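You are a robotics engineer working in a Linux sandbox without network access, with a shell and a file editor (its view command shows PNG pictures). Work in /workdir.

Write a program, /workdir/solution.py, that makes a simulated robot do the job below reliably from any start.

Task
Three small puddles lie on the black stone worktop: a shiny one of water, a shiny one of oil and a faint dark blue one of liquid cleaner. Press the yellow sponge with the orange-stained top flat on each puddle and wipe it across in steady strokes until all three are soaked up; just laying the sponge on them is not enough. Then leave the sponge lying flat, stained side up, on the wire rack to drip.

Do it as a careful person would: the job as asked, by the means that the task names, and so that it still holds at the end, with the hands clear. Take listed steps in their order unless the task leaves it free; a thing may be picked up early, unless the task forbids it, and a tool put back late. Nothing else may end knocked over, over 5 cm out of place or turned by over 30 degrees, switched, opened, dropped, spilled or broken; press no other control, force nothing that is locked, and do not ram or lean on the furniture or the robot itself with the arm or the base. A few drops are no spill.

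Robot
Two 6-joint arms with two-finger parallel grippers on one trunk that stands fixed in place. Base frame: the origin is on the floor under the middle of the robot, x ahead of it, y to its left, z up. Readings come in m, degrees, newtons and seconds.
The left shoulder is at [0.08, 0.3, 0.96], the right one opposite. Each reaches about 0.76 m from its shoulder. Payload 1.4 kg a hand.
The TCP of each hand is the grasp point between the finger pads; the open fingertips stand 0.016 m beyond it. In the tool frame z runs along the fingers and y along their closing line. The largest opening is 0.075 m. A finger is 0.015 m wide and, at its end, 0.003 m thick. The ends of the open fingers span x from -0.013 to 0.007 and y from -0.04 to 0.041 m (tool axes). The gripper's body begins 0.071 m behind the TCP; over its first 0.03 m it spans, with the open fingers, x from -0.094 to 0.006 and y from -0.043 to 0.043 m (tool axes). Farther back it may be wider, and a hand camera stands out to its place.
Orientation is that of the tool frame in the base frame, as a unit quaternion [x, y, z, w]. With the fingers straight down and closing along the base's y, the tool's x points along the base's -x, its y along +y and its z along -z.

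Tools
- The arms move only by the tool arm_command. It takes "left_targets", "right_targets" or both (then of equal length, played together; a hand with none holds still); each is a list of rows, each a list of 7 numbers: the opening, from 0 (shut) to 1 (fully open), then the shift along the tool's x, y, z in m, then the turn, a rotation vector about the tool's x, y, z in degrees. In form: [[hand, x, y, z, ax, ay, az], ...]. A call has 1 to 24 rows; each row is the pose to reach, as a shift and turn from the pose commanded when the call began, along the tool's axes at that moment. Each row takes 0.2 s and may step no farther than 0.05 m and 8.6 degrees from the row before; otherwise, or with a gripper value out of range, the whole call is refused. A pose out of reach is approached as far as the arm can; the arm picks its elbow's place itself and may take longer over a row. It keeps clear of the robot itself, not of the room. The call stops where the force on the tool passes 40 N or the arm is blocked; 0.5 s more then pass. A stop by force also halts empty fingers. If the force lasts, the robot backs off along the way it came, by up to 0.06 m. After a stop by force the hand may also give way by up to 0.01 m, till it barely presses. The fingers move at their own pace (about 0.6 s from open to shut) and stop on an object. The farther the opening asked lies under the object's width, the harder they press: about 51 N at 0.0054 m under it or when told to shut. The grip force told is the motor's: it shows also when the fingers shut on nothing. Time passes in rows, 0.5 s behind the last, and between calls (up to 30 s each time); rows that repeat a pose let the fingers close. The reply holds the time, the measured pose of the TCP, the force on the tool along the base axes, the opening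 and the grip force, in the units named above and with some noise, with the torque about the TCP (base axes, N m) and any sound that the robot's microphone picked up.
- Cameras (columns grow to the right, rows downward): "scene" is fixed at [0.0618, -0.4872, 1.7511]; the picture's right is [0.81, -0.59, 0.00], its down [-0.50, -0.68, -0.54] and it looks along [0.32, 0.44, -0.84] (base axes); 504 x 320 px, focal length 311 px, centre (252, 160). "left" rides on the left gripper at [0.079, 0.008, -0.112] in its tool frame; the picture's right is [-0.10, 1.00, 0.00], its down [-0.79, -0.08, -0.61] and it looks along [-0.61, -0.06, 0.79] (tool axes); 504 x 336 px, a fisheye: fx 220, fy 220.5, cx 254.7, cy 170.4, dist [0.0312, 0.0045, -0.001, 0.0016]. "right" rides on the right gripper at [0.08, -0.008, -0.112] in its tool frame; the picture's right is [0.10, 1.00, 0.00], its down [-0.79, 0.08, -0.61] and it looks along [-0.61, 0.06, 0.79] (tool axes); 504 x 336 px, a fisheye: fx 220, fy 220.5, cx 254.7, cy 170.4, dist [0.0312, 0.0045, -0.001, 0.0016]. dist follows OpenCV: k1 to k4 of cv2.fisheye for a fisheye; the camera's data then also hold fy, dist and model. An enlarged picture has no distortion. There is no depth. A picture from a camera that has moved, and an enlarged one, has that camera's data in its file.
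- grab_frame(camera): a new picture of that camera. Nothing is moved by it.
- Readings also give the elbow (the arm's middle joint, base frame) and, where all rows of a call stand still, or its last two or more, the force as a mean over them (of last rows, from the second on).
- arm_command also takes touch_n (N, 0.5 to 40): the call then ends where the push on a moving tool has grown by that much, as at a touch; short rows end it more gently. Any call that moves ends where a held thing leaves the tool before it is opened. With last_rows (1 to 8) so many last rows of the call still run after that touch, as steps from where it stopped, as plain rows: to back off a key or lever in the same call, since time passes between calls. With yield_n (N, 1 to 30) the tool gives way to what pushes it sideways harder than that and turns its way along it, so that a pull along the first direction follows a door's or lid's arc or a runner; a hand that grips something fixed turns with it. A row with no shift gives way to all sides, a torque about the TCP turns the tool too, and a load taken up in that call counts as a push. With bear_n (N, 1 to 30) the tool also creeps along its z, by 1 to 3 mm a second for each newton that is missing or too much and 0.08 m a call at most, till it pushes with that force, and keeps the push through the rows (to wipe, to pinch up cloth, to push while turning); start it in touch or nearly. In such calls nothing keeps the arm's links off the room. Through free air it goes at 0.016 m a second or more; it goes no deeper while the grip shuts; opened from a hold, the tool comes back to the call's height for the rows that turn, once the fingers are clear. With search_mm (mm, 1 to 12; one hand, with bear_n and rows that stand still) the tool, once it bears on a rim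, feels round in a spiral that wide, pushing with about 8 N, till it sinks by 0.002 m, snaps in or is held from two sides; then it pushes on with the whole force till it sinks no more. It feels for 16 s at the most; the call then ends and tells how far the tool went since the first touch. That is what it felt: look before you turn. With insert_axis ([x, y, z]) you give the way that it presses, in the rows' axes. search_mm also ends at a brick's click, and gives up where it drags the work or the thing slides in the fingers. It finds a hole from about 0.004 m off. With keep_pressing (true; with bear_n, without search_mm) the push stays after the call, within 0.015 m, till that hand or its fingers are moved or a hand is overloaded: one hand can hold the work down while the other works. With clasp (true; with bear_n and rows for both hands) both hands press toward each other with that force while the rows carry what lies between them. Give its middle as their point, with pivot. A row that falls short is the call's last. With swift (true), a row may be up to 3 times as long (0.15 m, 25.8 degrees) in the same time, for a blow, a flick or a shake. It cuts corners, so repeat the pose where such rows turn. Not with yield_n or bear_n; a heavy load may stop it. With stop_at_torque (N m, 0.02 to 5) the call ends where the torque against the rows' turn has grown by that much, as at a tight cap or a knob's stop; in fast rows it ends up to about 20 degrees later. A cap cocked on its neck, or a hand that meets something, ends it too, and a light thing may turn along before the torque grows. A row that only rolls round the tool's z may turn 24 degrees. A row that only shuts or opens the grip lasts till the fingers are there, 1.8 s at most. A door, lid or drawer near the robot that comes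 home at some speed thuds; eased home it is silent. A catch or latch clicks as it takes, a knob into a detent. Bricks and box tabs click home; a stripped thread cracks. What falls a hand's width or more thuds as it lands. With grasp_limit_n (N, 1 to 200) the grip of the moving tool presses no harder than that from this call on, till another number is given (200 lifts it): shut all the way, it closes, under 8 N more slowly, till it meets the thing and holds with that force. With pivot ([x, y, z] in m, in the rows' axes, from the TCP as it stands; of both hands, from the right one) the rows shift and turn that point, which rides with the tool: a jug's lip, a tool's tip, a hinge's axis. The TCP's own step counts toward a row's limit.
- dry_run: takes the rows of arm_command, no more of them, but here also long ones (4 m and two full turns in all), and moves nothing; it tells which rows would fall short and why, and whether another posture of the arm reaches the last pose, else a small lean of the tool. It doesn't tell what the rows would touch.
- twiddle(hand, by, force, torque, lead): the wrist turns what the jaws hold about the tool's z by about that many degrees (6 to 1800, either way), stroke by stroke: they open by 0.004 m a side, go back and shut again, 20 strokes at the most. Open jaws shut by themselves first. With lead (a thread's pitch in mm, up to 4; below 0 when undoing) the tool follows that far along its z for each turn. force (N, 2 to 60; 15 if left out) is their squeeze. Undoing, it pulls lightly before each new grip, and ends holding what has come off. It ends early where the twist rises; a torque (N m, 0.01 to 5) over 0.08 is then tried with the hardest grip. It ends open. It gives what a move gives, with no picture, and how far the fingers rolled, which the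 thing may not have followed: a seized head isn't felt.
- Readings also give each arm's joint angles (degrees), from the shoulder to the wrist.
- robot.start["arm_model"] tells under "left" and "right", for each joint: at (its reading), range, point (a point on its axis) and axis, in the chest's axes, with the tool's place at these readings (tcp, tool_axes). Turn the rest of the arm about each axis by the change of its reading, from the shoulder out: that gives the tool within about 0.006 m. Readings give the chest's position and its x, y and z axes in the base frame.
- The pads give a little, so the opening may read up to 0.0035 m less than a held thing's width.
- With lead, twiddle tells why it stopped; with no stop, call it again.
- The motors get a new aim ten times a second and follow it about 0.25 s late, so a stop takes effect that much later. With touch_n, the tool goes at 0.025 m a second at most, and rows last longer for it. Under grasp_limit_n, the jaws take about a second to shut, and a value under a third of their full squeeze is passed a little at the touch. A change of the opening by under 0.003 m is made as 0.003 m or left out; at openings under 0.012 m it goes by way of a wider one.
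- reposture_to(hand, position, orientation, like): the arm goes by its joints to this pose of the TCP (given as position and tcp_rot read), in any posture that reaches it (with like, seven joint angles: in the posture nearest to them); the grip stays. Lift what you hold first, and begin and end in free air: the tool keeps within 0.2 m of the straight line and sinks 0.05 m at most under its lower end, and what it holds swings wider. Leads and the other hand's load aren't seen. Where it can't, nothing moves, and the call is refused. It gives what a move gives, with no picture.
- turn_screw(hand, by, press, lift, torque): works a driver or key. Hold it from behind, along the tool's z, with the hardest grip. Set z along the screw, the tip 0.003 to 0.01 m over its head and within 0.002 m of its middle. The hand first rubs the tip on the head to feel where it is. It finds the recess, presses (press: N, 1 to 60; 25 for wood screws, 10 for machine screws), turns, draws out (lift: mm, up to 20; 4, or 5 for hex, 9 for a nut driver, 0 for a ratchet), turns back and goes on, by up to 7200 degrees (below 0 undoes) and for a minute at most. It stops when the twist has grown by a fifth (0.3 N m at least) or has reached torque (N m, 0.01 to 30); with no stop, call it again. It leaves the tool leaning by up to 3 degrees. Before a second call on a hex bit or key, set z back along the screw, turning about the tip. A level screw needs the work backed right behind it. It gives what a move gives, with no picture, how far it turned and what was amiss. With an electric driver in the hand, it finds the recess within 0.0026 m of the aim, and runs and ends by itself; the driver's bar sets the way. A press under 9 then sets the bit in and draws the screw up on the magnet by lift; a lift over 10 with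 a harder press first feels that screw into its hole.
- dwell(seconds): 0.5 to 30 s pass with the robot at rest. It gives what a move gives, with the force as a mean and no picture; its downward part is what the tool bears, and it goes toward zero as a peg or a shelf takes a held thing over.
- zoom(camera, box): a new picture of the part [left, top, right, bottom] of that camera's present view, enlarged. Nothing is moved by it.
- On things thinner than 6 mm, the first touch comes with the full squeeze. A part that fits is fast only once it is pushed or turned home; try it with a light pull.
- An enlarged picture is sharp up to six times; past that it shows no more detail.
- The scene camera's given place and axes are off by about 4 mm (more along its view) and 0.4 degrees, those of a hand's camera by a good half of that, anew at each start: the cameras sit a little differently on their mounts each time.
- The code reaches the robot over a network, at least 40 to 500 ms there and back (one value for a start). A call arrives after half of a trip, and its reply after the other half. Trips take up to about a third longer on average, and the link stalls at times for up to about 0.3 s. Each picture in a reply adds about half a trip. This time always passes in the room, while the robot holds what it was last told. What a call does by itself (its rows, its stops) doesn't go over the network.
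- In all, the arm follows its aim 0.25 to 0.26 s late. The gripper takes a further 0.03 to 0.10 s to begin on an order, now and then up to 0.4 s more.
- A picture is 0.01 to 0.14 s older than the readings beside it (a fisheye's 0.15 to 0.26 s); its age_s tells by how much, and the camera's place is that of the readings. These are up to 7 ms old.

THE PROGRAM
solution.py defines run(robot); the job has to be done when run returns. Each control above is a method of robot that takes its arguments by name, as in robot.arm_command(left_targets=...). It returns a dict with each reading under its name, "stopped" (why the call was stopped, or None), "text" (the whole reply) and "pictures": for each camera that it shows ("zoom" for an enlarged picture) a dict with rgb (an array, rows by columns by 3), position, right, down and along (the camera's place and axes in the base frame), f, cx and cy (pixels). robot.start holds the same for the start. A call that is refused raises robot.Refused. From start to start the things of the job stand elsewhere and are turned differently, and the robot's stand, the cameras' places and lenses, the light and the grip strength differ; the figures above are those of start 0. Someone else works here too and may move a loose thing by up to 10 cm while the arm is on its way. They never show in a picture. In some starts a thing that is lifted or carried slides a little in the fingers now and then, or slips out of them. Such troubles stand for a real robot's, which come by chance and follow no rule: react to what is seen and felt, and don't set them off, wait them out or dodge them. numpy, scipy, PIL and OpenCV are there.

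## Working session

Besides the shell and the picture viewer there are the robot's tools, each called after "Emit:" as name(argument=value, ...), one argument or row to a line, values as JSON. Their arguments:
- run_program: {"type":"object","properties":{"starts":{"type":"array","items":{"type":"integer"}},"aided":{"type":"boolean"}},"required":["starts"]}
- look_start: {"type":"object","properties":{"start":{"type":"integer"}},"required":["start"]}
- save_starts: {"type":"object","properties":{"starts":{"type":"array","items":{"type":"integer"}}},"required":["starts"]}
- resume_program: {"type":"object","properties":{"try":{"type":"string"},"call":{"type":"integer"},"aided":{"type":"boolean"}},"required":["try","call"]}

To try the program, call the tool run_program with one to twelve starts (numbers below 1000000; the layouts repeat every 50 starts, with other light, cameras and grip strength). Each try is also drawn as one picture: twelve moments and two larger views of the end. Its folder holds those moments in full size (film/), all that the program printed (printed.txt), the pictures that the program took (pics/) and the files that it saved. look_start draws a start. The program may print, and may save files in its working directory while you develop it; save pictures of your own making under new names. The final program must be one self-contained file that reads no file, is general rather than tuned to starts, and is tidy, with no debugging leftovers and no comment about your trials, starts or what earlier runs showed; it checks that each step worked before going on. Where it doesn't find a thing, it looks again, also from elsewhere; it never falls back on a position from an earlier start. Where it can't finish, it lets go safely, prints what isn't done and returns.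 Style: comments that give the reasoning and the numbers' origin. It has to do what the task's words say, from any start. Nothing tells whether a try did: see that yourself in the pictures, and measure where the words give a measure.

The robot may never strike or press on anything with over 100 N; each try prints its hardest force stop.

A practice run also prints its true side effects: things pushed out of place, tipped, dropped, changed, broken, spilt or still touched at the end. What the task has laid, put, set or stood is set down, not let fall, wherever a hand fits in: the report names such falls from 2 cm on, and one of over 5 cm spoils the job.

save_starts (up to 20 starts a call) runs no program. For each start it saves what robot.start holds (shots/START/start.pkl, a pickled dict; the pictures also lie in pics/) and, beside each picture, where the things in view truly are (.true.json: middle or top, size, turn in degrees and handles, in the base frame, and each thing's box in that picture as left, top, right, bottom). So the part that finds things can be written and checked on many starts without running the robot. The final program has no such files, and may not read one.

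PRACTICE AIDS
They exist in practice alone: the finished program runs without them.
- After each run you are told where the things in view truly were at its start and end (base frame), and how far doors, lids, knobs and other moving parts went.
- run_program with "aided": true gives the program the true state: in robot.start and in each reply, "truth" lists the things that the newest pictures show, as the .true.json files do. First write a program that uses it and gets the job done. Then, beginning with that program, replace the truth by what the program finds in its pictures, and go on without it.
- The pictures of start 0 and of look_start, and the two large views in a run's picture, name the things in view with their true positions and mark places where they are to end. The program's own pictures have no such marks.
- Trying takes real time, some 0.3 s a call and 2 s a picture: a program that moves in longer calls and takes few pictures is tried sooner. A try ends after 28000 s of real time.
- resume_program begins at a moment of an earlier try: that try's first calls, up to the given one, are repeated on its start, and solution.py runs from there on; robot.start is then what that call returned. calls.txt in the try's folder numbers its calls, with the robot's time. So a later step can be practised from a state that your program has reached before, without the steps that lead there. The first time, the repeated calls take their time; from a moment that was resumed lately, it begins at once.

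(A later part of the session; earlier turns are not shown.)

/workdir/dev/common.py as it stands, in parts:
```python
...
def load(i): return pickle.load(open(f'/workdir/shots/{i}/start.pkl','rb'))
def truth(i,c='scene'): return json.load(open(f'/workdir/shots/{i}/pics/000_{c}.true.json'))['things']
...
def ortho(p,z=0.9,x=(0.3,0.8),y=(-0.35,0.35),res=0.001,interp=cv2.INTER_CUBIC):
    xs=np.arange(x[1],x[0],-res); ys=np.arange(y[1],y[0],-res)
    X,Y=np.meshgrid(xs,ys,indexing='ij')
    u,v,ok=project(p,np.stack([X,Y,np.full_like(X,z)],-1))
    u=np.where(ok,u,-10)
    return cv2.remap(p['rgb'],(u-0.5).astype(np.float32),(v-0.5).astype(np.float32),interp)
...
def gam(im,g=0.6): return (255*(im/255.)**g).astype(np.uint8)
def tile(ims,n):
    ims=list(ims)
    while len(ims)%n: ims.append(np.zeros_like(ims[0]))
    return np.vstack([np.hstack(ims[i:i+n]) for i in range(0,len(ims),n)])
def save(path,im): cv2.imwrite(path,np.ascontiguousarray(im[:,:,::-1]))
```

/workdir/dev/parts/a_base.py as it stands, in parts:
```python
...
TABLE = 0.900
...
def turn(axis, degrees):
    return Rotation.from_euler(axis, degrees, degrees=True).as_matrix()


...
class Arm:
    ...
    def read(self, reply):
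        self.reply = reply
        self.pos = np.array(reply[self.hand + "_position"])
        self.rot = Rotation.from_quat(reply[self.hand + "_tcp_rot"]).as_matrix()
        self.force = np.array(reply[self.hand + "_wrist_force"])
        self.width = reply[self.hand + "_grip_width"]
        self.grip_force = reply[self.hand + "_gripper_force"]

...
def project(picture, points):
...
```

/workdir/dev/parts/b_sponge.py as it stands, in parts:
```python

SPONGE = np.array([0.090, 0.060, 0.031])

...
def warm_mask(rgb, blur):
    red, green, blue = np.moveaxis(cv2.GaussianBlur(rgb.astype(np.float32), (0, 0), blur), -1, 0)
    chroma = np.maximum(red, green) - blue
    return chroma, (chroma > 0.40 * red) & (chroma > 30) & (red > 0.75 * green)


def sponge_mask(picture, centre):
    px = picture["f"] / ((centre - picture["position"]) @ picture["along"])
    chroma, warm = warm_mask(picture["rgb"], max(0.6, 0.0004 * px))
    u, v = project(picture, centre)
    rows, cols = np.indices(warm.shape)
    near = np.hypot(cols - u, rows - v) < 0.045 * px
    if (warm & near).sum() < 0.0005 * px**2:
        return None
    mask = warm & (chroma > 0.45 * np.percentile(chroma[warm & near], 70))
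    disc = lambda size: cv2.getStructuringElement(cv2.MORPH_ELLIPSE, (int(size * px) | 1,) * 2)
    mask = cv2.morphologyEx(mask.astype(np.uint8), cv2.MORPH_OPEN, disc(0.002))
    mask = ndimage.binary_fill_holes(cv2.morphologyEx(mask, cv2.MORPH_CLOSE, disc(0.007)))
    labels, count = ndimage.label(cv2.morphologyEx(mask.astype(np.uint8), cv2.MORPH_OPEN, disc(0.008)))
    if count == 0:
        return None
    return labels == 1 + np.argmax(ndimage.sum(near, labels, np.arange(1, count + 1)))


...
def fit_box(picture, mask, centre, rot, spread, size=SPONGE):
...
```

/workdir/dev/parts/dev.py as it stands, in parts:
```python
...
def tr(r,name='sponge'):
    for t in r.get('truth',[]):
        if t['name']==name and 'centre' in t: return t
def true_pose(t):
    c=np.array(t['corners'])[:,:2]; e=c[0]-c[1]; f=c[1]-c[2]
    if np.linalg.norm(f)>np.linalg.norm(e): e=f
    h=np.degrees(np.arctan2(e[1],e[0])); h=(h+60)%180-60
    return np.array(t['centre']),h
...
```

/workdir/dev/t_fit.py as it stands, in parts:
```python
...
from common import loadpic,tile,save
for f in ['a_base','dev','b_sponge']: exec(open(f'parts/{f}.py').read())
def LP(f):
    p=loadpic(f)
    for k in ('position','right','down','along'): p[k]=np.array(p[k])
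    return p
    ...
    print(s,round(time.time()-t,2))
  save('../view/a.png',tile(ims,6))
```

View /workdir/view/a.png

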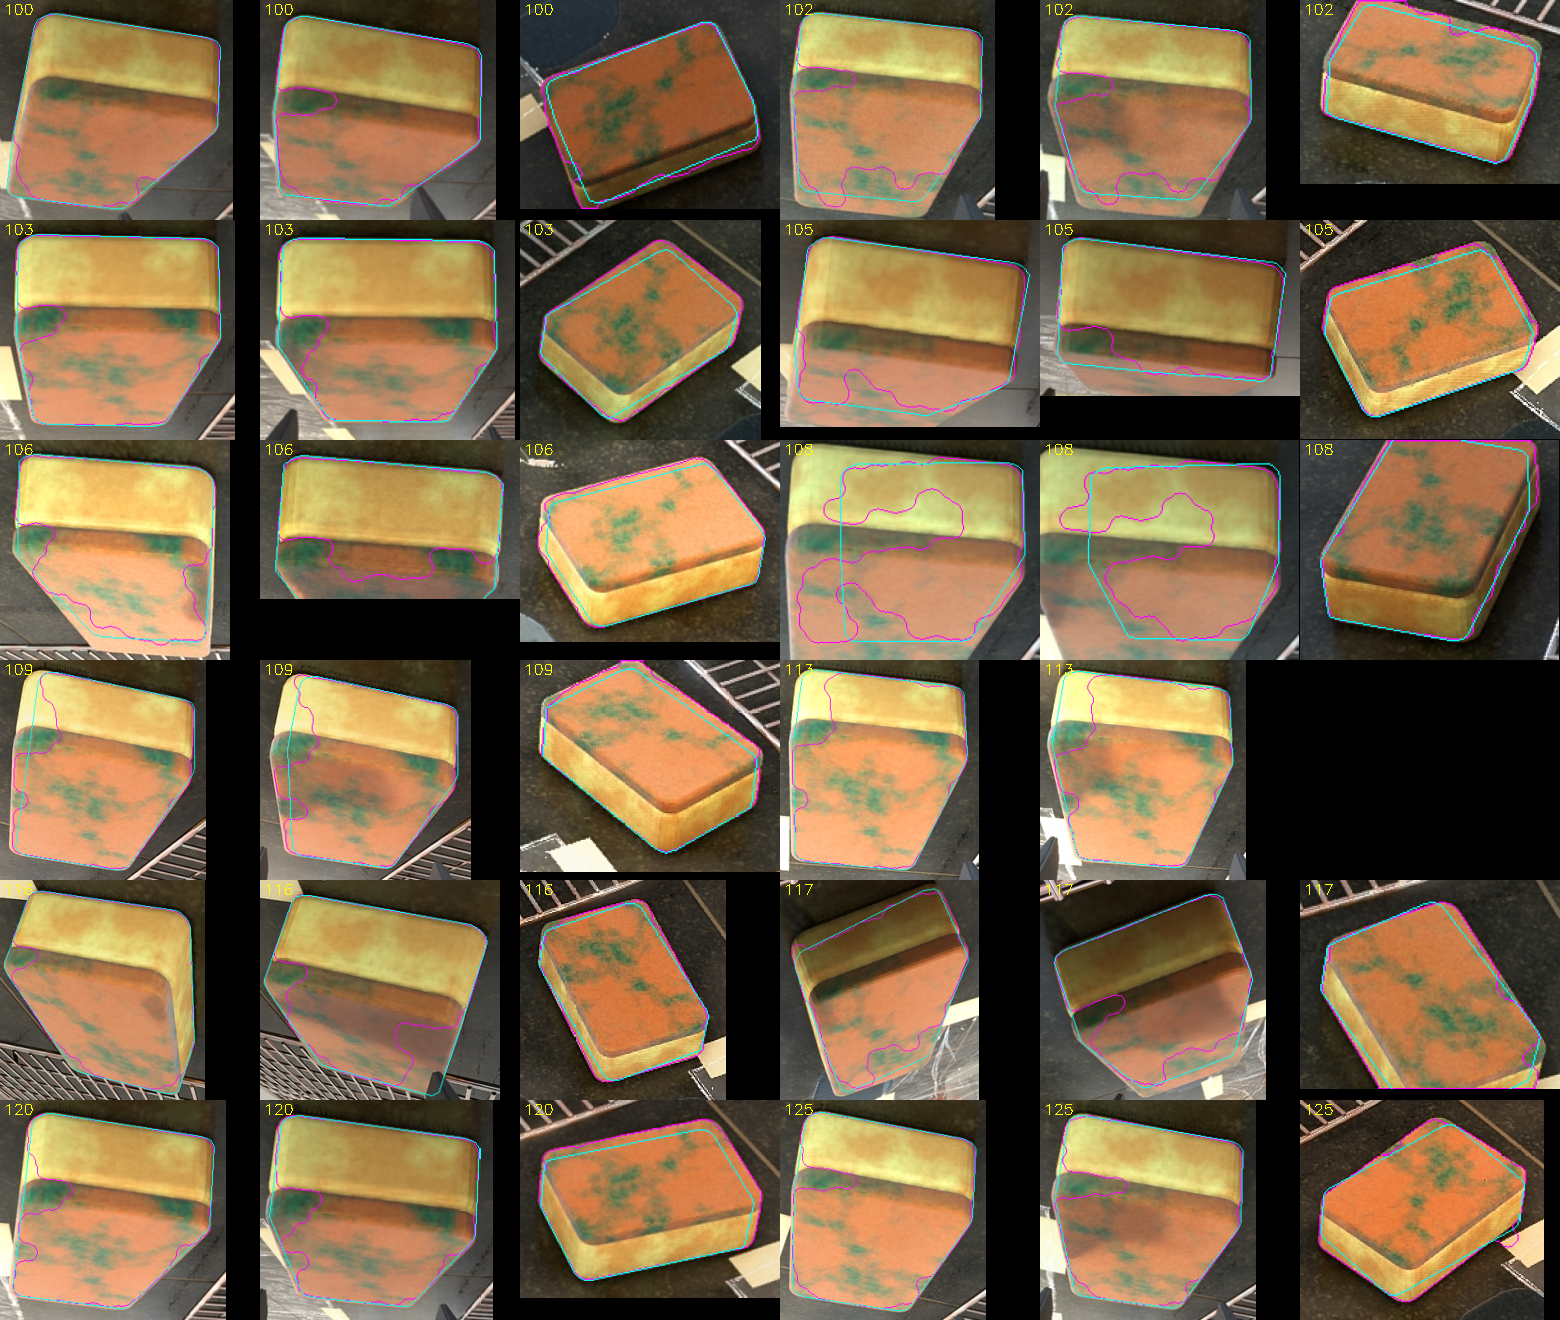

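```bash
cd /workdir/dev; python - <<'E'
s=open('parts/b_sponge.py').read()
s=s.replace('''    chroma = np.maximum(red, green) - blue
    return chroma, (chroma > 0.40 * red) & (chroma > 30) & (red > 0.75 * green)''','''    bright = np.maximum(red, green)
    chroma = bright - np.minimum(red, blue)
    return chroma, (chroma > 0.27 * bright) & (chroma > 25) & (bright > blue)''')
s=s.replace("0.45 * np.percentile","0.33 * np.percentile")
s=s.replace("SPONGE = np.array([0.090, 0.060, 0.031])","SPONGE = np.array([0.094, 0.064, 0.033])")
open('parts/b_sponge.py','w').write(s)
E
python t_fit.py
cat > t_size.py <<'E'
from t_fit import *
from scipy.optimize import minimize
D=[]
for d in sorted(glob.glob('../runs/010*')):
    log=json.load(open(d+'/log.json')); c,h=true_pose(tr(log))
    z=sorted(glob.glob(d+'/pics/*zoom.png'))
    print(d[-3:],tr(log)['centre'],tr(log)['top_z'],tr(log).get('size'),[np.round(np.array(q['truth']['centre'])-c,4).tolist() for q in log['poses'] if q['truth']])
    for f in z[:6]:
        p=LP(f); uv=project(p,c)
        if 70<uv[0]<p['rgb'].shape[1]-70 and 50<uv[1]<p['rgb'].shape[0]-50:
            D.append((p,sponge_mask(p,c),c,h)); break
for size in ([.092,.062,.032],[.094,.064,.032],[.094,.064,.034],[.096,.064,.034],[.096,.066,.034],[.094,.064,.036]):
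    print(size,np.round([fit_box(p,m,c,turn('z',h),np.array([.02,.02,.0005,.1,.1,20]),np.array(size))[2] for p,m,c,h in D],3))
E
python t_size.py
```

```text
100 | d=[-0.4  7.4 14.8] r=[ 2.2 -1.9 -0.1] iou=0.98 | d=[ 1.   9.3 11.4] r=[ 2.7 -2.1 -2.3] iou=0.98 || d=[ 4.1 -1.5] r=0.4 iou=0.90 0.07
102 | d=[3.6 5.4 6.9] r=[ 1.6 -0.7  2.6] iou=0.98 | d=[4.3 3.9 5.9] r=[ 1.6 -0.8  2.4] iou=0.98 || d=[1.5 2.9] r=-0.1 iou=0.97 0.07
103 | d=[ 5.9 -2.   3.1] r=[-3.5 -0.6  3.6] iou=0.97 | d=[ 6.7 -2.5  3.5] r=[-3.4 -0.6  3.6] iou=0.97 || d=[ 5.1 -4. ] r=-1.6 iou=0.97 0.08
105 | d=[3.8 1.1 9.2] r=[2.2 0.1 3.1] iou=0.84 | d=[-4.3  6.   6. ] r=[-2.7 -9.4  0.5] iou=0.84 || d=[ 0.9 -8. ] r=-0.2 iou=0.95 0.08
106 | d=[ 3.7 -0.4  2.2] r=[-2.2 -0.5  0.3] iou=0.98 | d=[2.2 0.9 0.6] r=[-0.7  1.3  2.4] iou=0.81 || d=[ 6.8 -1.8] r=0.7 iou=0.96 0.07
108 | d=[ 1.3 -1.2  0.5] r=[-1.   0.6  0.7] iou=0.97 | d=[ 0.7 -0.5  1. ] r=[-0.   1.   1.3] iou=0.94 || d=[-1.   1.7] r=0.1 iou=0.99 0.08
109 | d=[ 0.  -1.3  0.3] r=[ 3.1  0.5 -3.7] iou=0.96 | d=[-0.6 -0.2  0.3] r=[ 3.   0.4 -3.7] iou=0.94 || d=[ 3.3 -4.4] r=0.1 iou=0.98 0.07
113 | d=[ 1.8 -3.7 -0.9] r=[-0.4 -0.2  0.1] iou=0.97 | d=[ 1.7 -3.  -0.3] r=[-0.3  0.4  0.1] iou=0.74 0.05
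116 | d=[-3.1 -1.5  0.3] r=[ 1.  -1.1  0.6] iou=0.97 | d=[-1.6 -1.1  0.3] r=[ 0.2 -1.3 -1.4] iou=0.96 || d=[ -5.  -13.6] r=-0.5 iou=0.95 0.07
117 | d=[ 0.9  4.2 -4.3] r=[ 2.5 -2.3  1.7] iou=0.98 | d=[ 2.4  1.5 -2.9] r=[ 2.2 -2.   1.6] iou=0.98 || d=[-1.9 -1.5] r=1.0 iou=0.97 0.07
120 | d=[-4.5  2.6  6.1] r=[ 1.8 -0.8  1.1] iou=0.98 | d=[-5.2  2.8  4.7] r=[ 2.  -0.8  0.8] iou=0.98 || d=[ 5.1 -6.1] r=1.8 iou=0.92 0.08
125 | d=[-0.2  1.   3.2] r=[ 3.2  0.3 -1.3] iou=0.99 | d=[-0.5  1.2  2. ] r=[ 3.4  0.1 -1.2] iou=0.98 || d=[-0.7 -1.1] r=-0.0 iou=0.88 0.07
100 [0.587, -0.041, 0.917] 0.932 None [[0.0, 0.0, 0.0], [0.001, 0.001, 0.0]]
102 [0.569, -0.039, 0.917] 0.932 None [[0.0, 0.0, 0.0], [0.0, 0.0, 0.0]]
103 [0.646, -0.085, 0.917] 0.932 None [[0.0, 0.0, 0.0], [0.0, 0.0, 0.0]]
105 [0.653, -0.09, 0.917] 0.932 None [[0.0, 0.0, 0.0], [0.0, 0.0, 0.0]]
106 [0.563, -0.037, 0.917] 0.932 None [[0.0, 0.0, 0.0], [0.0, 0.0, 0.0]]
108 [0.622, -0.083, 0.917] 0.932 None [[0.0, 0.0, 0.0], [0.0, 0.0, 0.0]]
109 [0.601, -0.08, 0.917] 0.932 None [[0.0, 0.0, 0.0], [0.0, 0.0, 0.0]]
113 [0.572, -0.091, 0.917] 0.932 None [[0.0, 0.0, 0.0], [0.0, 0.0, 0.0]]
116 [0.652, -0.085, 0.917] 0.932 None [[0.0, 0.0, 0.0], [0.0, 0.0, 0.0]]
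117 [0.594, 0.06, 0.917] 0.932 None [[0.0, 0.0, 0.0], [0.0, 0.0, 0.0]]
120 [0.602, -0.037, 0.917] 0.932 None [[0.0, 0.0, 0.0], [0.0, 0.0, 0.0]]
125 [0.598, -0.046, 0.917] 0.932 None [[0.0, 0.0, 0.0], [0.0, 0.0, 0.0]]
[0.092, 0.062, 0.032] [0.871 0.935 0.919 0.927 0.923 0.969 0.943 0.94  0.953 0.871 0.841]
[0.094, 0.064, 0.032] [0.902 0.966 0.961 0.956 0.952 0.985 0.967 0.962 0.97  0.912 0.876]
[0.094, 0.064, 0.034] [0.901 0.975 0.982 0.95  0.96  0.983 0.984 0.951 0.976 0.934 0.888]
[0.096, 0.064, 0.034] [0.896 0.971 0.983 0.938 0.944 0.981 0.968 0.938 0.975 0.938 0.877]
[0.096, 0.066, 0.034] [0.882 0.96  0.974 0.923 0.926 0.962 0.951 0.917 0.964 0.933 0.866]
[0.094, 0.064, 0.036] [0.891 0.964 0.99  0.935 0.944 0.972 0.965 0.937 0.976 0.938 0.882]
```

View /workdir/view/a.png

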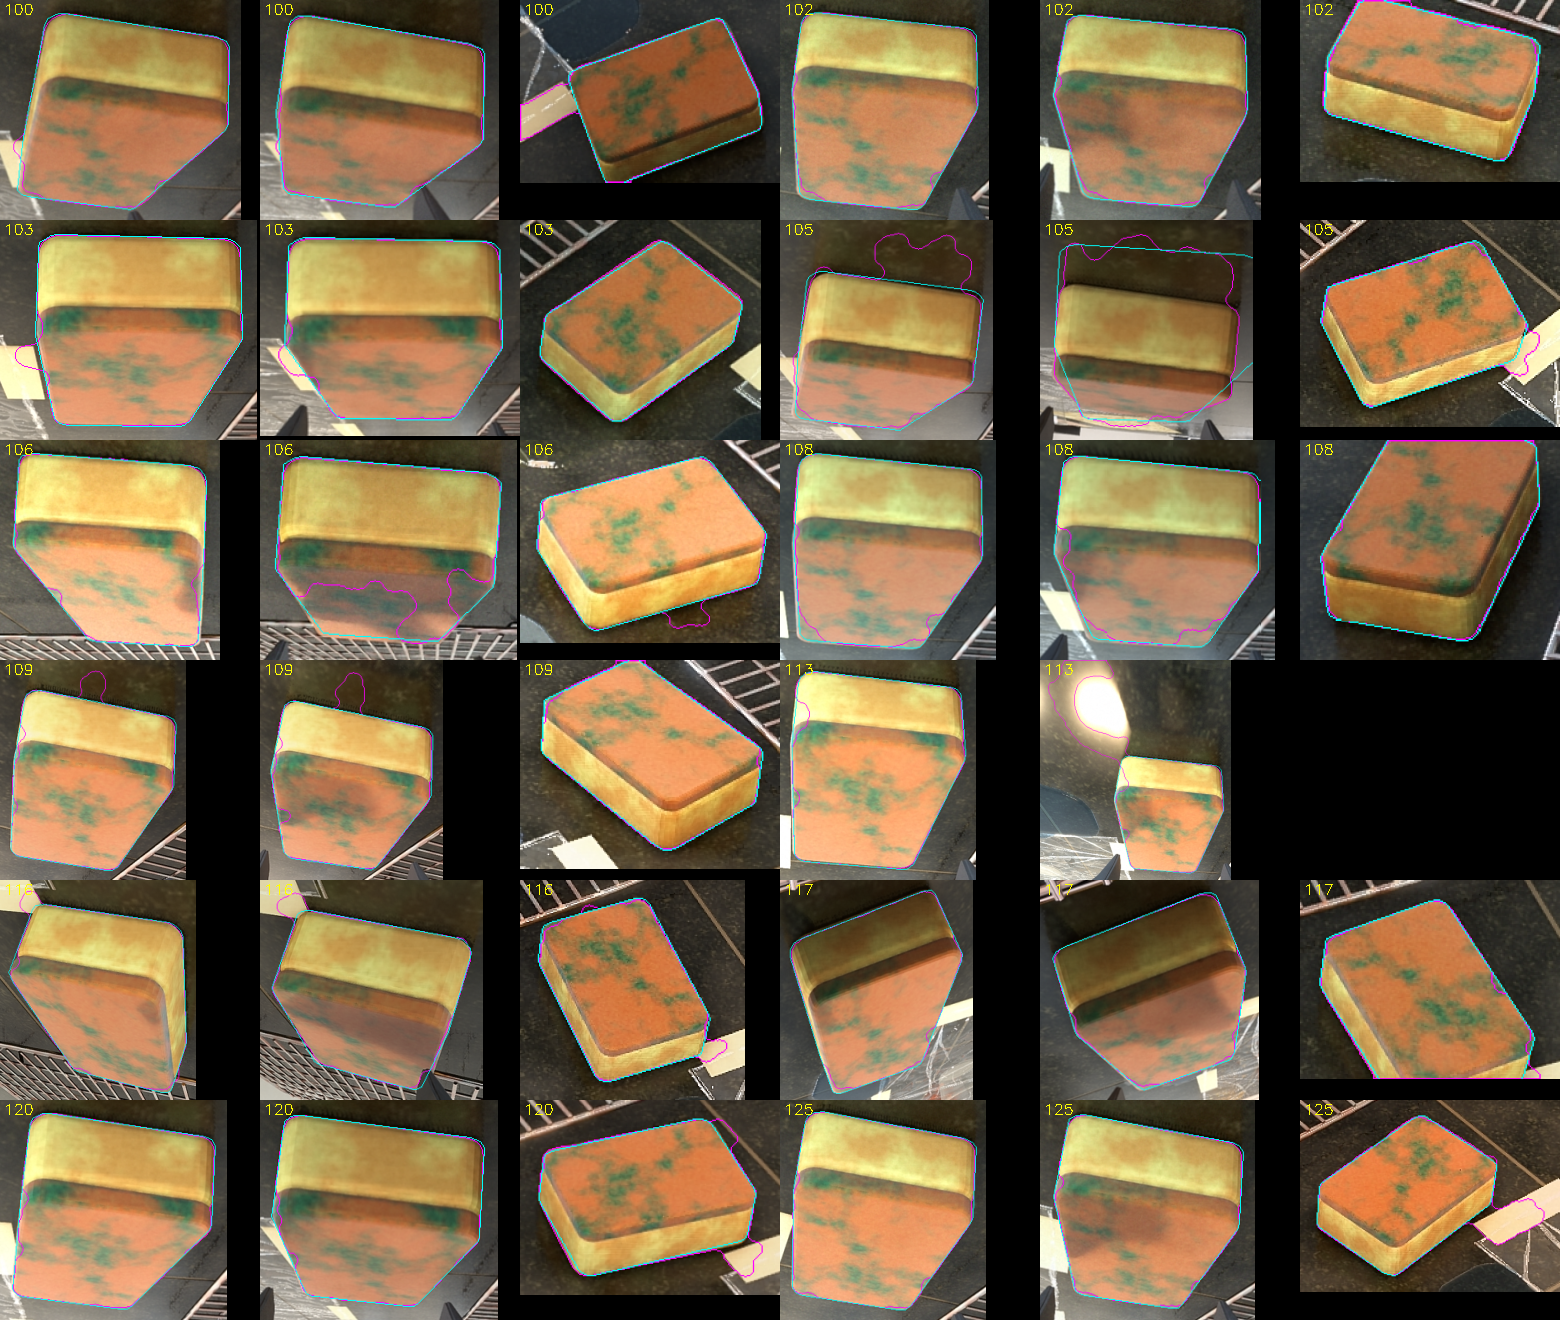

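```bash
cd /workdir/dev
cat v1.py; cat > t_mos.py <<'E'
from t_fit import *
import sys
from common import ortho,gam
ims=[]
for d in sorted(glob.glob('../runs/010*')):
    log=json.load(open(d+'/log.json'))
    rack=[t for t in log['truth'] if 'rack' in t['name']][0]
    dx=rack['centre'][0]-0.6; dy=rack['centre'][1]-0.16
    z=sorted(glob.glob(d+'/pics/*zoom.png'))
    acc=0;w=0
    for f in z[:6]:
        p=LP(f); x=(0.36+dx,0.68+dx); y=(-0.25+dy,0.07+dy)
        o=ortho(p,x=x,y=y,res=0.00085).astype(float); q=dict(p); q['rgb']=np.full_like(p['rgb'],255); m=(ortho(q,x=x,y=y,res=0.00085)[:,:,0]>254); m=ndimage.distance_transform_edt(m)[...,None]
        acc=acc+o*m; w=w+m
    im=(acc/np.maximum(w,1e-6)); im=gam(np.clip(im*1.6,0,255),0.8)[:376,:376].copy()
    cv2.putText(im,d[-3:]+f' {dx:.3f} {dy:.3f}',(3,14),0,0.5,(255,255,0),1); ims.append(im)
save('../view/a.png',tile(ims,4))
E
python t_mos.py
```

```text
from common import *
import glob,sys
def mosaic(ps,**kw):
    acc=0;w=0
    for p in ps:
        q=dict(p); q['rgb']=np.dstack([p['rgb'],np.full(p['rgb'].shape[:2],255,np.uint8)])
        o=ortho(q,**kw).astype(np.float32); m=(o[...,3]>=255)*1.0
        acc=acc+o[...,:3]*m[...,None]; w=w+m
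    return acc/np.maximum(w,1)[...,None]
if __name__=='__main__':
    rows=[]
    for d in sorted(glob.glob('../runs/008*')):
        kw=dict(x=(0.36,0.74),y=(-0.28,0.10),res=0.001)
        ims=[mosaic([loadpic(f) for f in sorted(glob.glob(d+'/pics/*zoom.png'))],**kw)]
        fs=sorted(glob.glob(d+'/pics/*right.png'))[1:]+sorted(glob.glob(d+'/pics/*left.png'))[1:]
        ims+=[ortho(loadpic(f),**kw) for f in (fs[0],fs[1],fs[3])]
        rows+= [np.clip(i*1.8,0,255).astype(np.uint8) for i in ims]
    save('../view/a.png',tile(rows,4))Traceback (most recent call last):
  File "/workdir/dev/t_mos.py", line 8, in <module>
    dx=rack['centre'][0]-0.6; dy=rack['centre'][1]-0.16
       ~~~~^^^^^^^^^^
KeyError: 'centre'
```

```bash
cd /workdir/dev; python - <<'E'
import json
for t in json.load(open('../runs/010_start100/log.json'))['truth']: print(t)
E
```

```text
{'name': 'sponge', 'centre': [0.587, -0.041, 0.917], 'corners': [[0.638, -0.023, 0.904], [0.551, -0.001, 0.917], [0.536, -0.059, 0.904], [0.623, -0.081, 0.904]], 'top_z': 0.932}
{'name': 'drying rack', 'top': [0.593, 0.171, 0.918], 'size': [0.36, 0.24], 'yaw': 179.0}
```

```bash
cd /workdir/dev; sed -i "s/rack\['centre'\]/rack['top']/g" t_mos.py; python t_mos.py
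```

```text
(no output)
```

View /workdir/view/a.png

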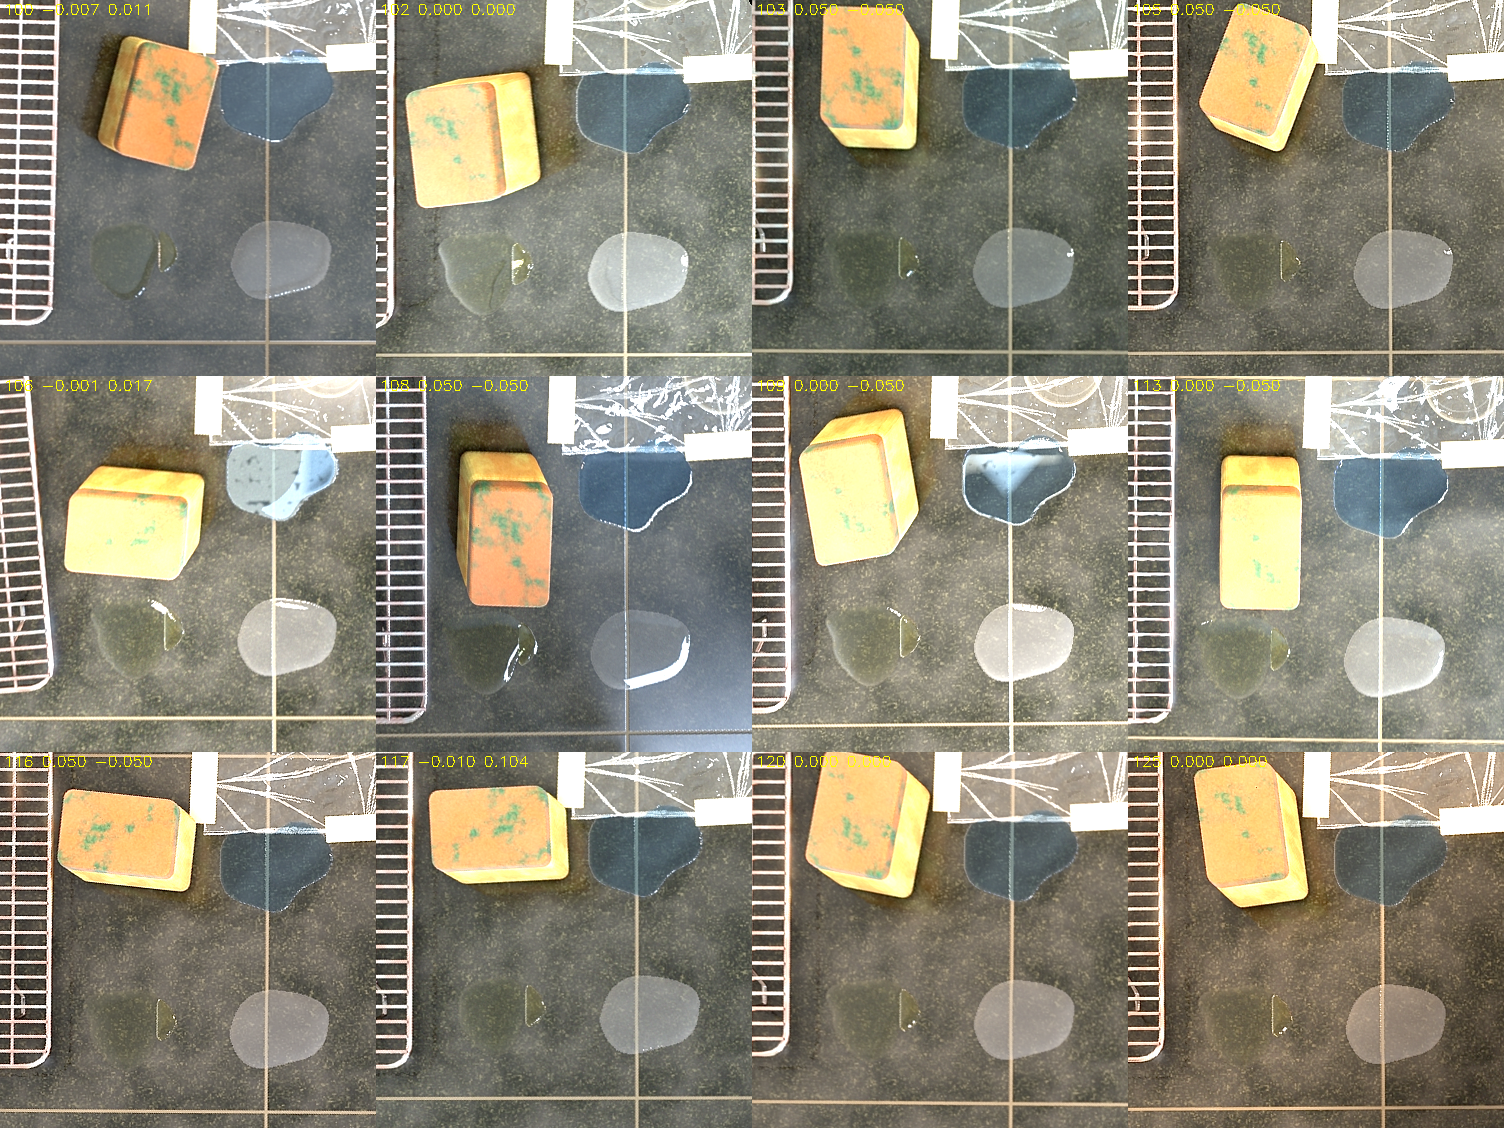

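```bash
cd /workdir/dev; cat > parts/c_map.py <<'E'


PITCH = 0.001
AREA = (0.30, 0.78), (-0.40, 0.26)


def map_points(height=TABLE):
    xs, ys = (np.arange(low, high, PITCH) for low, high in AREA)
    return np.stack([*np.meshgrid(xs, ys, indexing="ij"), np.full((len(xs), len(ys)), height)], -1)


def top_view(pictures, height=TABLE):
    points = map_points(height)
    total, weight = np.zeros(points.shape, np.float32), np.zeros(points.shape[:2], np.float32)
    for picture in pictures:
        pixel = project(picture, points).astype(np.float32) - 0.5
        inside = np.minimum(pixel, np.array(picture["rgb"].shape[1::-1]) - 1 - pixel).min(-1).clip(0, 20)
        total += inside[..., None] * cv2.remap(picture["rgb"], pixel, None, cv2.INTER_LINEAR)
        weight += inside
    return total / np.maximum(weight, 1e-6)[..., None], weight > 0
E
cat > t_pud.py <<'E'
from t_fit import *
import sys
from common import ortho,gam
exec(open('parts/c_map.py').read())
def wmean(v,w,s): return cv2.GaussianBlur(v*w,(0,0),s)/np.maximum(cv2.GaussianBlur(w,(0,0),s),1e-4)
def N(v,lo,hi): return np.repeat(np.clip((v-lo)/(hi-lo)*255,0,255).astype(np.uint8)[...,None],3,-1)
ims=[]
for d in [f'../runs/010_start{i}' for i in sys.argv[1:]]:
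    z=sorted(glob.glob(d+'/pics/*zoom.png'))
    im,ok=top_view([LP(f) for f in z[:6]])
    L=np.log(im+8); g=L.mean(-1)
    band=cv2.GaussianBlur(g,(0,0),0.7)-cv2.GaussianBlur(g,(0,0),2.0)
    tex=ndimage.median_filter(cv2.blur(np.abs(band),(3,3)),9)
    tex=np.log(cv2.GaussianBlur(tex,(0,0),3)+1e-4)
    yb=cv2.GaussianBlur((L[...,0]+L[...,1])/2-L[...,2],(0,0),2); 
    t0=np.median(tex[ok]); y0=np.median(yb[ok])
    for v in (gam(np.clip(im*1.6,0,255),0.8),N(tex-t0,-1.2,0.6),N(yb-y0,-0.2,0.2)):
        ims.append(cv2.resize(v[::-1,::-1],None,fx=0.78,fy=0.78,interpolation=cv2.INTER_AREA))
save('../view/a.png',tile(ims,3))
E
python t_pud.py 100 108 117 125
```

```text
(no output)
```

View /workdir/view/a.png

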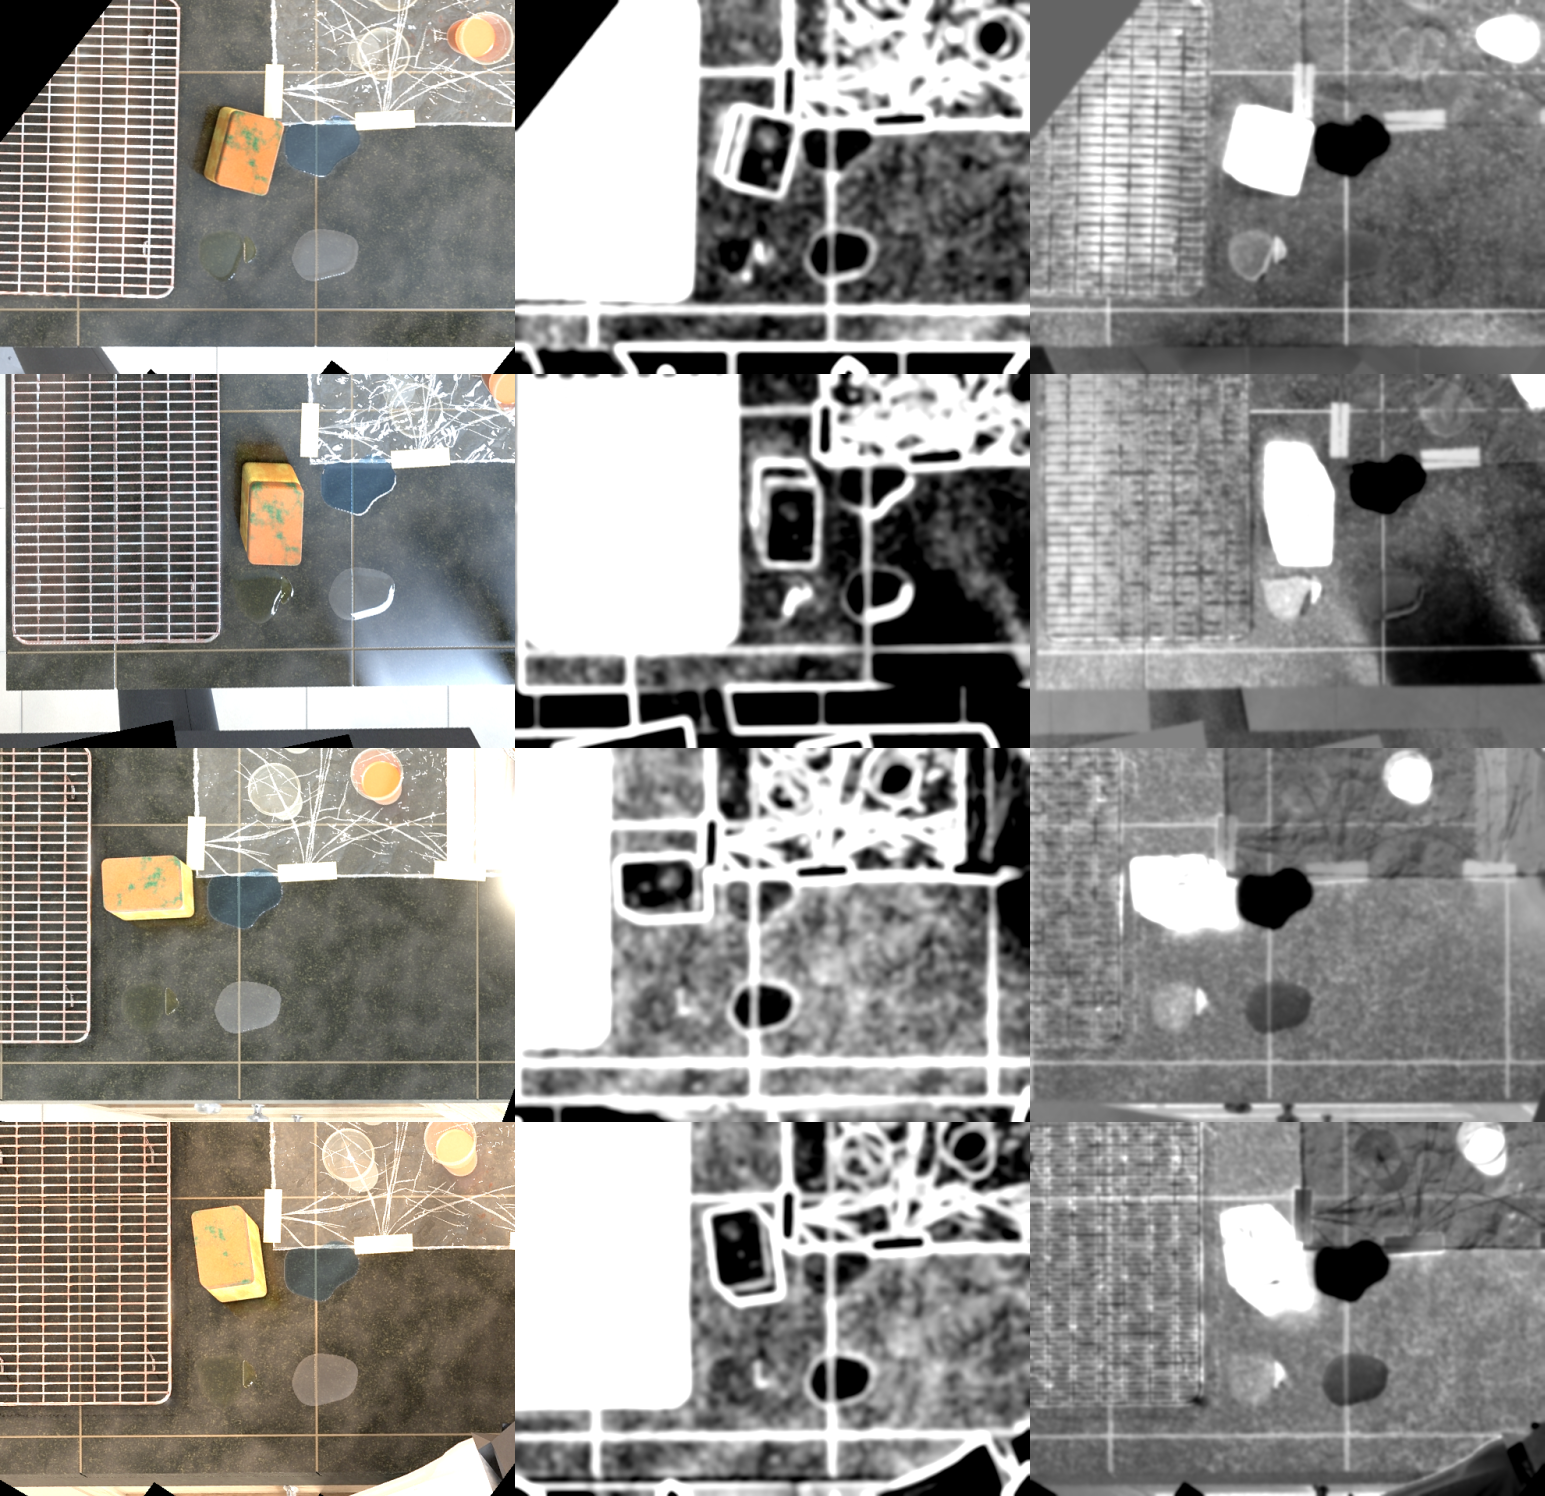

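```bash
cd /workdir/dev; cat > parts/d_puddle.py <<'E'


def circle(radius, count):
    a = 2 * np.pi * np.arange(count) / count
    return np.round(radius / PITCH * np.c_[np.cos(a), np.sin(a)]).astype(int)


def liquid_signs(view):
    red, green, blue = np.moveaxis(np.log(cv2.GaussianBlur(
        cv2.medianBlur(view.round().astype(np.uint8), 9).astype(np.float32), (0, 0), 1.5) + 8), -1, 0)
    return {"water": (red + green + blue) / 3, "oil": (red + 2 * green) / 3 - blue, "cleaner": blue - red}


def bare_stone(view, seen):
    grey = np.log(view.mean(-1) + 8)
    busy = cv2.GaussianBlur(np.abs(grey - cv2.GaussianBlur(grey, (0, 0), 2.5)), (0, 0), 1.0) > 0.08
    busy = ndimage.median_filter(cv2.morphologyEx(busy.astype(np.uint8), cv2.MORPH_CLOSE, np.ones((7, 7))), 21) > 0
    level = np.percentile(grey[seen & ~busy], 30)
    return seen & ~busy & (ndimage.median_filter(grey, 7) < level + 0.9) & ~warm_mask(view, 2)[1]


def blobs(sign, stone, step=3):
    inner = np.vstack([circle(0.008, 6), circle(0.016, 10), circle(0.022, 14)])
    ring = circle(0.052, 36)
    pad = 60
    rows, cols = np.mgrid[:sign.shape[0]:step, :sign.shape[1]:step] + pad
    take = lambda image, spots: np.pad(image, pad)[rows[..., None] + spots[:, 0], cols[..., None] + spots[:, 1]]
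    around = np.sort(np.where(take(stone, ring), take(sign, ring), -np.inf), -1)
    count = np.isfinite(around).sum(-1)
    inside = take(sign, inner)
    score = np.percentile(inside, 20, axis=-1) - around[..., -4]
    return np.where((count >= 16), score, -1), take(stone, inner).mean(-1)
E
cat > t_pud.py <<'E'
from t_fit import *
import sys
from common import ortho,gam,truth
for f in ['c_map','d_puddle']: exec(open(f'parts/{f}.py').read())
NOM={'water':(0.453,-0.152),'oil':(0.452,-0.018),'cleaner':(0.592,-0.148)}
def sets():
    for d in sorted(glob.glob('../runs/010*'))+sorted(glob.glob('../runs/008*')):
        n=int(d.split('start')[1]); rack=[t for t in truth(n%50) if 'rack' in t['name']][0]
        z=sorted(glob.glob(d+'/pics/*zoom.png'))
        yield n,np.array(rack['top'][:2])-[0.6,0.16],[LP(f) for f in z[:6]]
ims=[]
for n,off,ps in sets():
    im,ok=top_view(ps); stone=bare_stone(im,ok); S=liquid_signs(im); P=map_points()[::3,::3,:2]
    s=f'{n:3d}'; v=gam(np.clip(im*1.6,0,255),0.8); v[~stone]=v[~stone]//2+np.array([100,0,0],np.uint8)
    for k in NOM:
        sc,fr=blobs(S[k],stone); sc=np.where(fr>(0.3 if k=='cleaner' else 0.7),sc,-1)
        near=np.linalg.norm(P-off-NOM[k],axis=-1)<0.035; far=np.linalg.norm(P-off-NOM[k],axis=-1)>0.05
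        i=np.unravel_index(np.argmax(np.where(near,sc,-2)),sc.shape); j=np.unravel_index(np.argmax(np.where(far,sc,-2)),sc.shape)
        s+=f' | {k} {sc[i]:.3f} {np.round(1000*(P[i]-off-NOM[k])).astype(int)} f{fr[i]:.1f} other {sc[j]:.3f}'
        cv2.circle(v,(3*i[1],3*i[0]),10,(0,255,0),2); cv2.putText(v,k[0],(3*j[1],3*j[0]),0,0.8,(255,0,255),2)
    print(s); ims.append(cv2.resize(v[::-1,::-1],None,fx=0.58,fy=0.58,interpolation=cv2.INTER_AREA))
save('../view/a.png',tile(ims,4))
E
python t_pud.py
```

```text
100 | water 0.265 [ -2 -19] f1.0 other 0.106 | oil 0.032 [ 17 -18] f1.0 other 0.042 | cleaner 0.299 [  0 -14] f1.0 other 0.011
102 | water 0.307 [-12   7] f1.0 other 0.054 | oil 0.046 [  4 -16] f0.8 other 0.014 | cleaner 0.322 [-10   0] f1.0 other 0.055
103 | water 0.331 [-8 -9] f1.0 other 0.181 | oil 0.059 [  2 -14] f1.0 other 0.079 | cleaner 0.381 [ 0 -7] f0.9 other 0.066
105 | water 0.289 [  7 -15] f0.9 other 0.198 | oil 0.073 [ -1 -17] f1.0 other 0.011 | cleaner 0.337 [ -3 -16] f1.0 other 0.058
106 | water 0.356 [ -2 -13] f0.9 other 0.521 | oil 0.057 [  8 -30] f0.9 other 0.017 | cleaner 0.246 [ -9 -20] f0.7 other 0.070
108 | water 0.090 [13  3] f1.0 other 0.109 | oil 0.099 [-1 -2] f1.0 other 0.069 | cleaner 0.394 [-6  5] f1.0 other 0.014
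109 | water 0.323 [0 6] f0.9 other 0.005 | oil 0.062 [  1 -26] f0.8 other 0.013 | cleaner 0.017 [-25  11] f0.5 other 0.058
113 | water 0.340 [-21   0] f0.9 other 0.083 | oil 0.074 [ -8 -11] f1.0 other 0.015 | cleaner 0.398 [-7 -1] f0.9 other 0.038
116 | water -0.008 [-8  3] f1.0 other -0.031 | oil 0.060 [ -1 -32] f0.9 other -0.006 | cleaner 0.044 [ -6 -28] f0.9 other 0.007
117 | water 0.334 [  4 -10] f1.0 other 0.231 | oil 0.067 [  8 -12] f1.0 other 0.010 | cleaner 0.351 [ -3 -14] f0.9 other 0.072
120 | water 0.330 [ -6 -11] f1.0 other 0.053 | oil 0.046 [  1 -10] f1.0 other 0.014 | cleaner 0.366 [-4 -6] f0.9 other 0.072
125 | water -1.000 [-33 -11] f0.4 other -0.084 | oil 0.050 [-2 -7] f1.0 other -0.006 | cleaner -0.028 [ -7 -24] f0.8 other -0.006
  0 | water 0.333 [  1 -13] f1.0 other 0.171 | oil 0.067 [  5 -15] f1.0 other 0.019 | cleaner 0.378 [ 3 -8] f0.9 other 0.068
 16 | water 0.290 [-17   0] f1.0 other 0.189 | oil 0.007 [-28  -5] f0.7 other 0.022 | cleaner 0.391 [-21   5] f0.9 other 0.061
  4 | water 0.299 [-5 12] f1.0 other 0.059 | oil 0.063 [-7 -8] f1.0 other 0.002 | cleaner 0.035 [ -9 -13] f0.9 other 0.044
  5 | water 0.068 [-14  12] f0.8 other 0.526 | oil 0.071 [ 2 -2] f1.0 other 0.003 | cleaner 0.388 [-12   8] f1.0 other 0.047
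```

View /workdir/view/a.png

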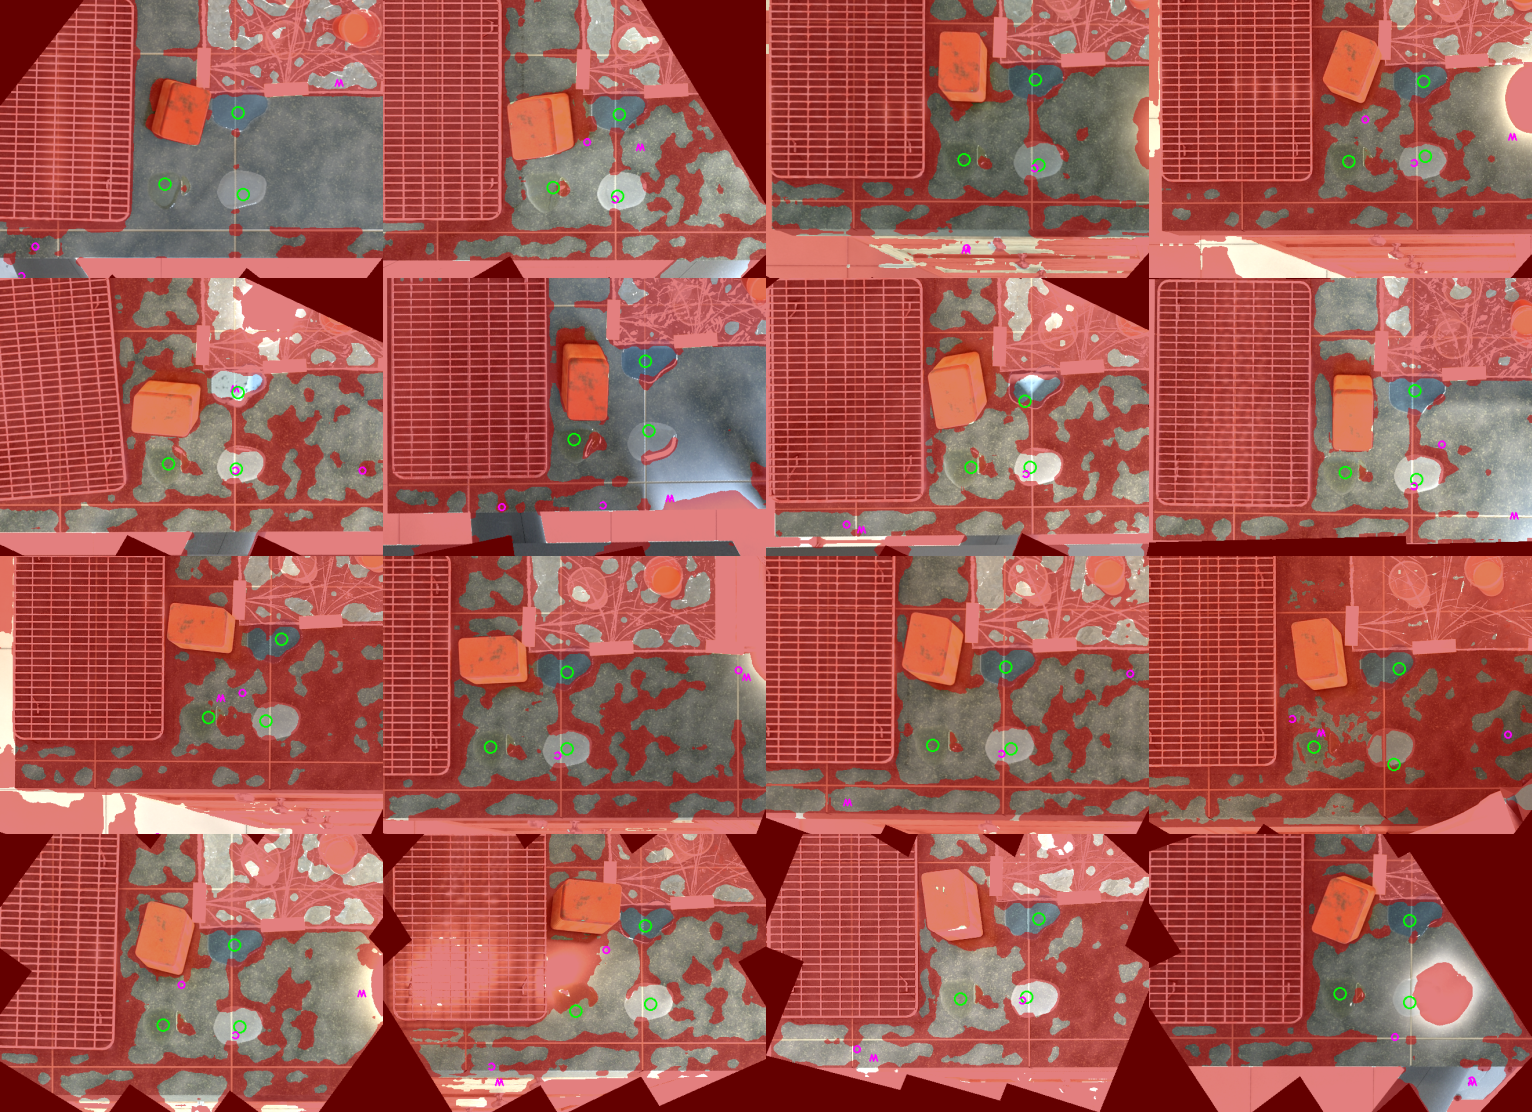

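```bash
cd /workdir/dev; cat > t_hand.py <<'E'
from t_fit import *
import sys
from common import ortho,gam
exec(open('parts/c_map.py').read())
AREA=(0.34,0.72),(-0.28,0.10)
def N(v,lo,hi): return np.repeat(np.clip((v-lo)/(hi-lo)*255,0,255).astype(np.uint8)[...,None],3,-1)
ims=[]
for d in [f'../runs/010_start{i}' for i in sys.argv[1:]]:
    z=sorted(glob.glob(d+'/pics/*zoom.png'))
    for ps in (z[6:8],z[8:10]):
        im,ok=top_view([LP(f) for f in ps])
        L=np.log(cv2.medianBlur(im.astype(np.uint8),5)+8.); yb=cv2.GaussianBlur((L[...,0]+2*L[...,1])/3-L[...,2],(0,0),2); y0=np.median(yb[ok])
        for v in (gam(np.clip(im*1.6,0,255),0.8),N(yb-y0,-0.2,0.2)): ims.append(np.ascontiguousarray(v[::-1,::-1]))
save('../view/a.png',tile(ims,4))
E
python t_hand.py 100 108 116 125
```

```text
(no output)
```

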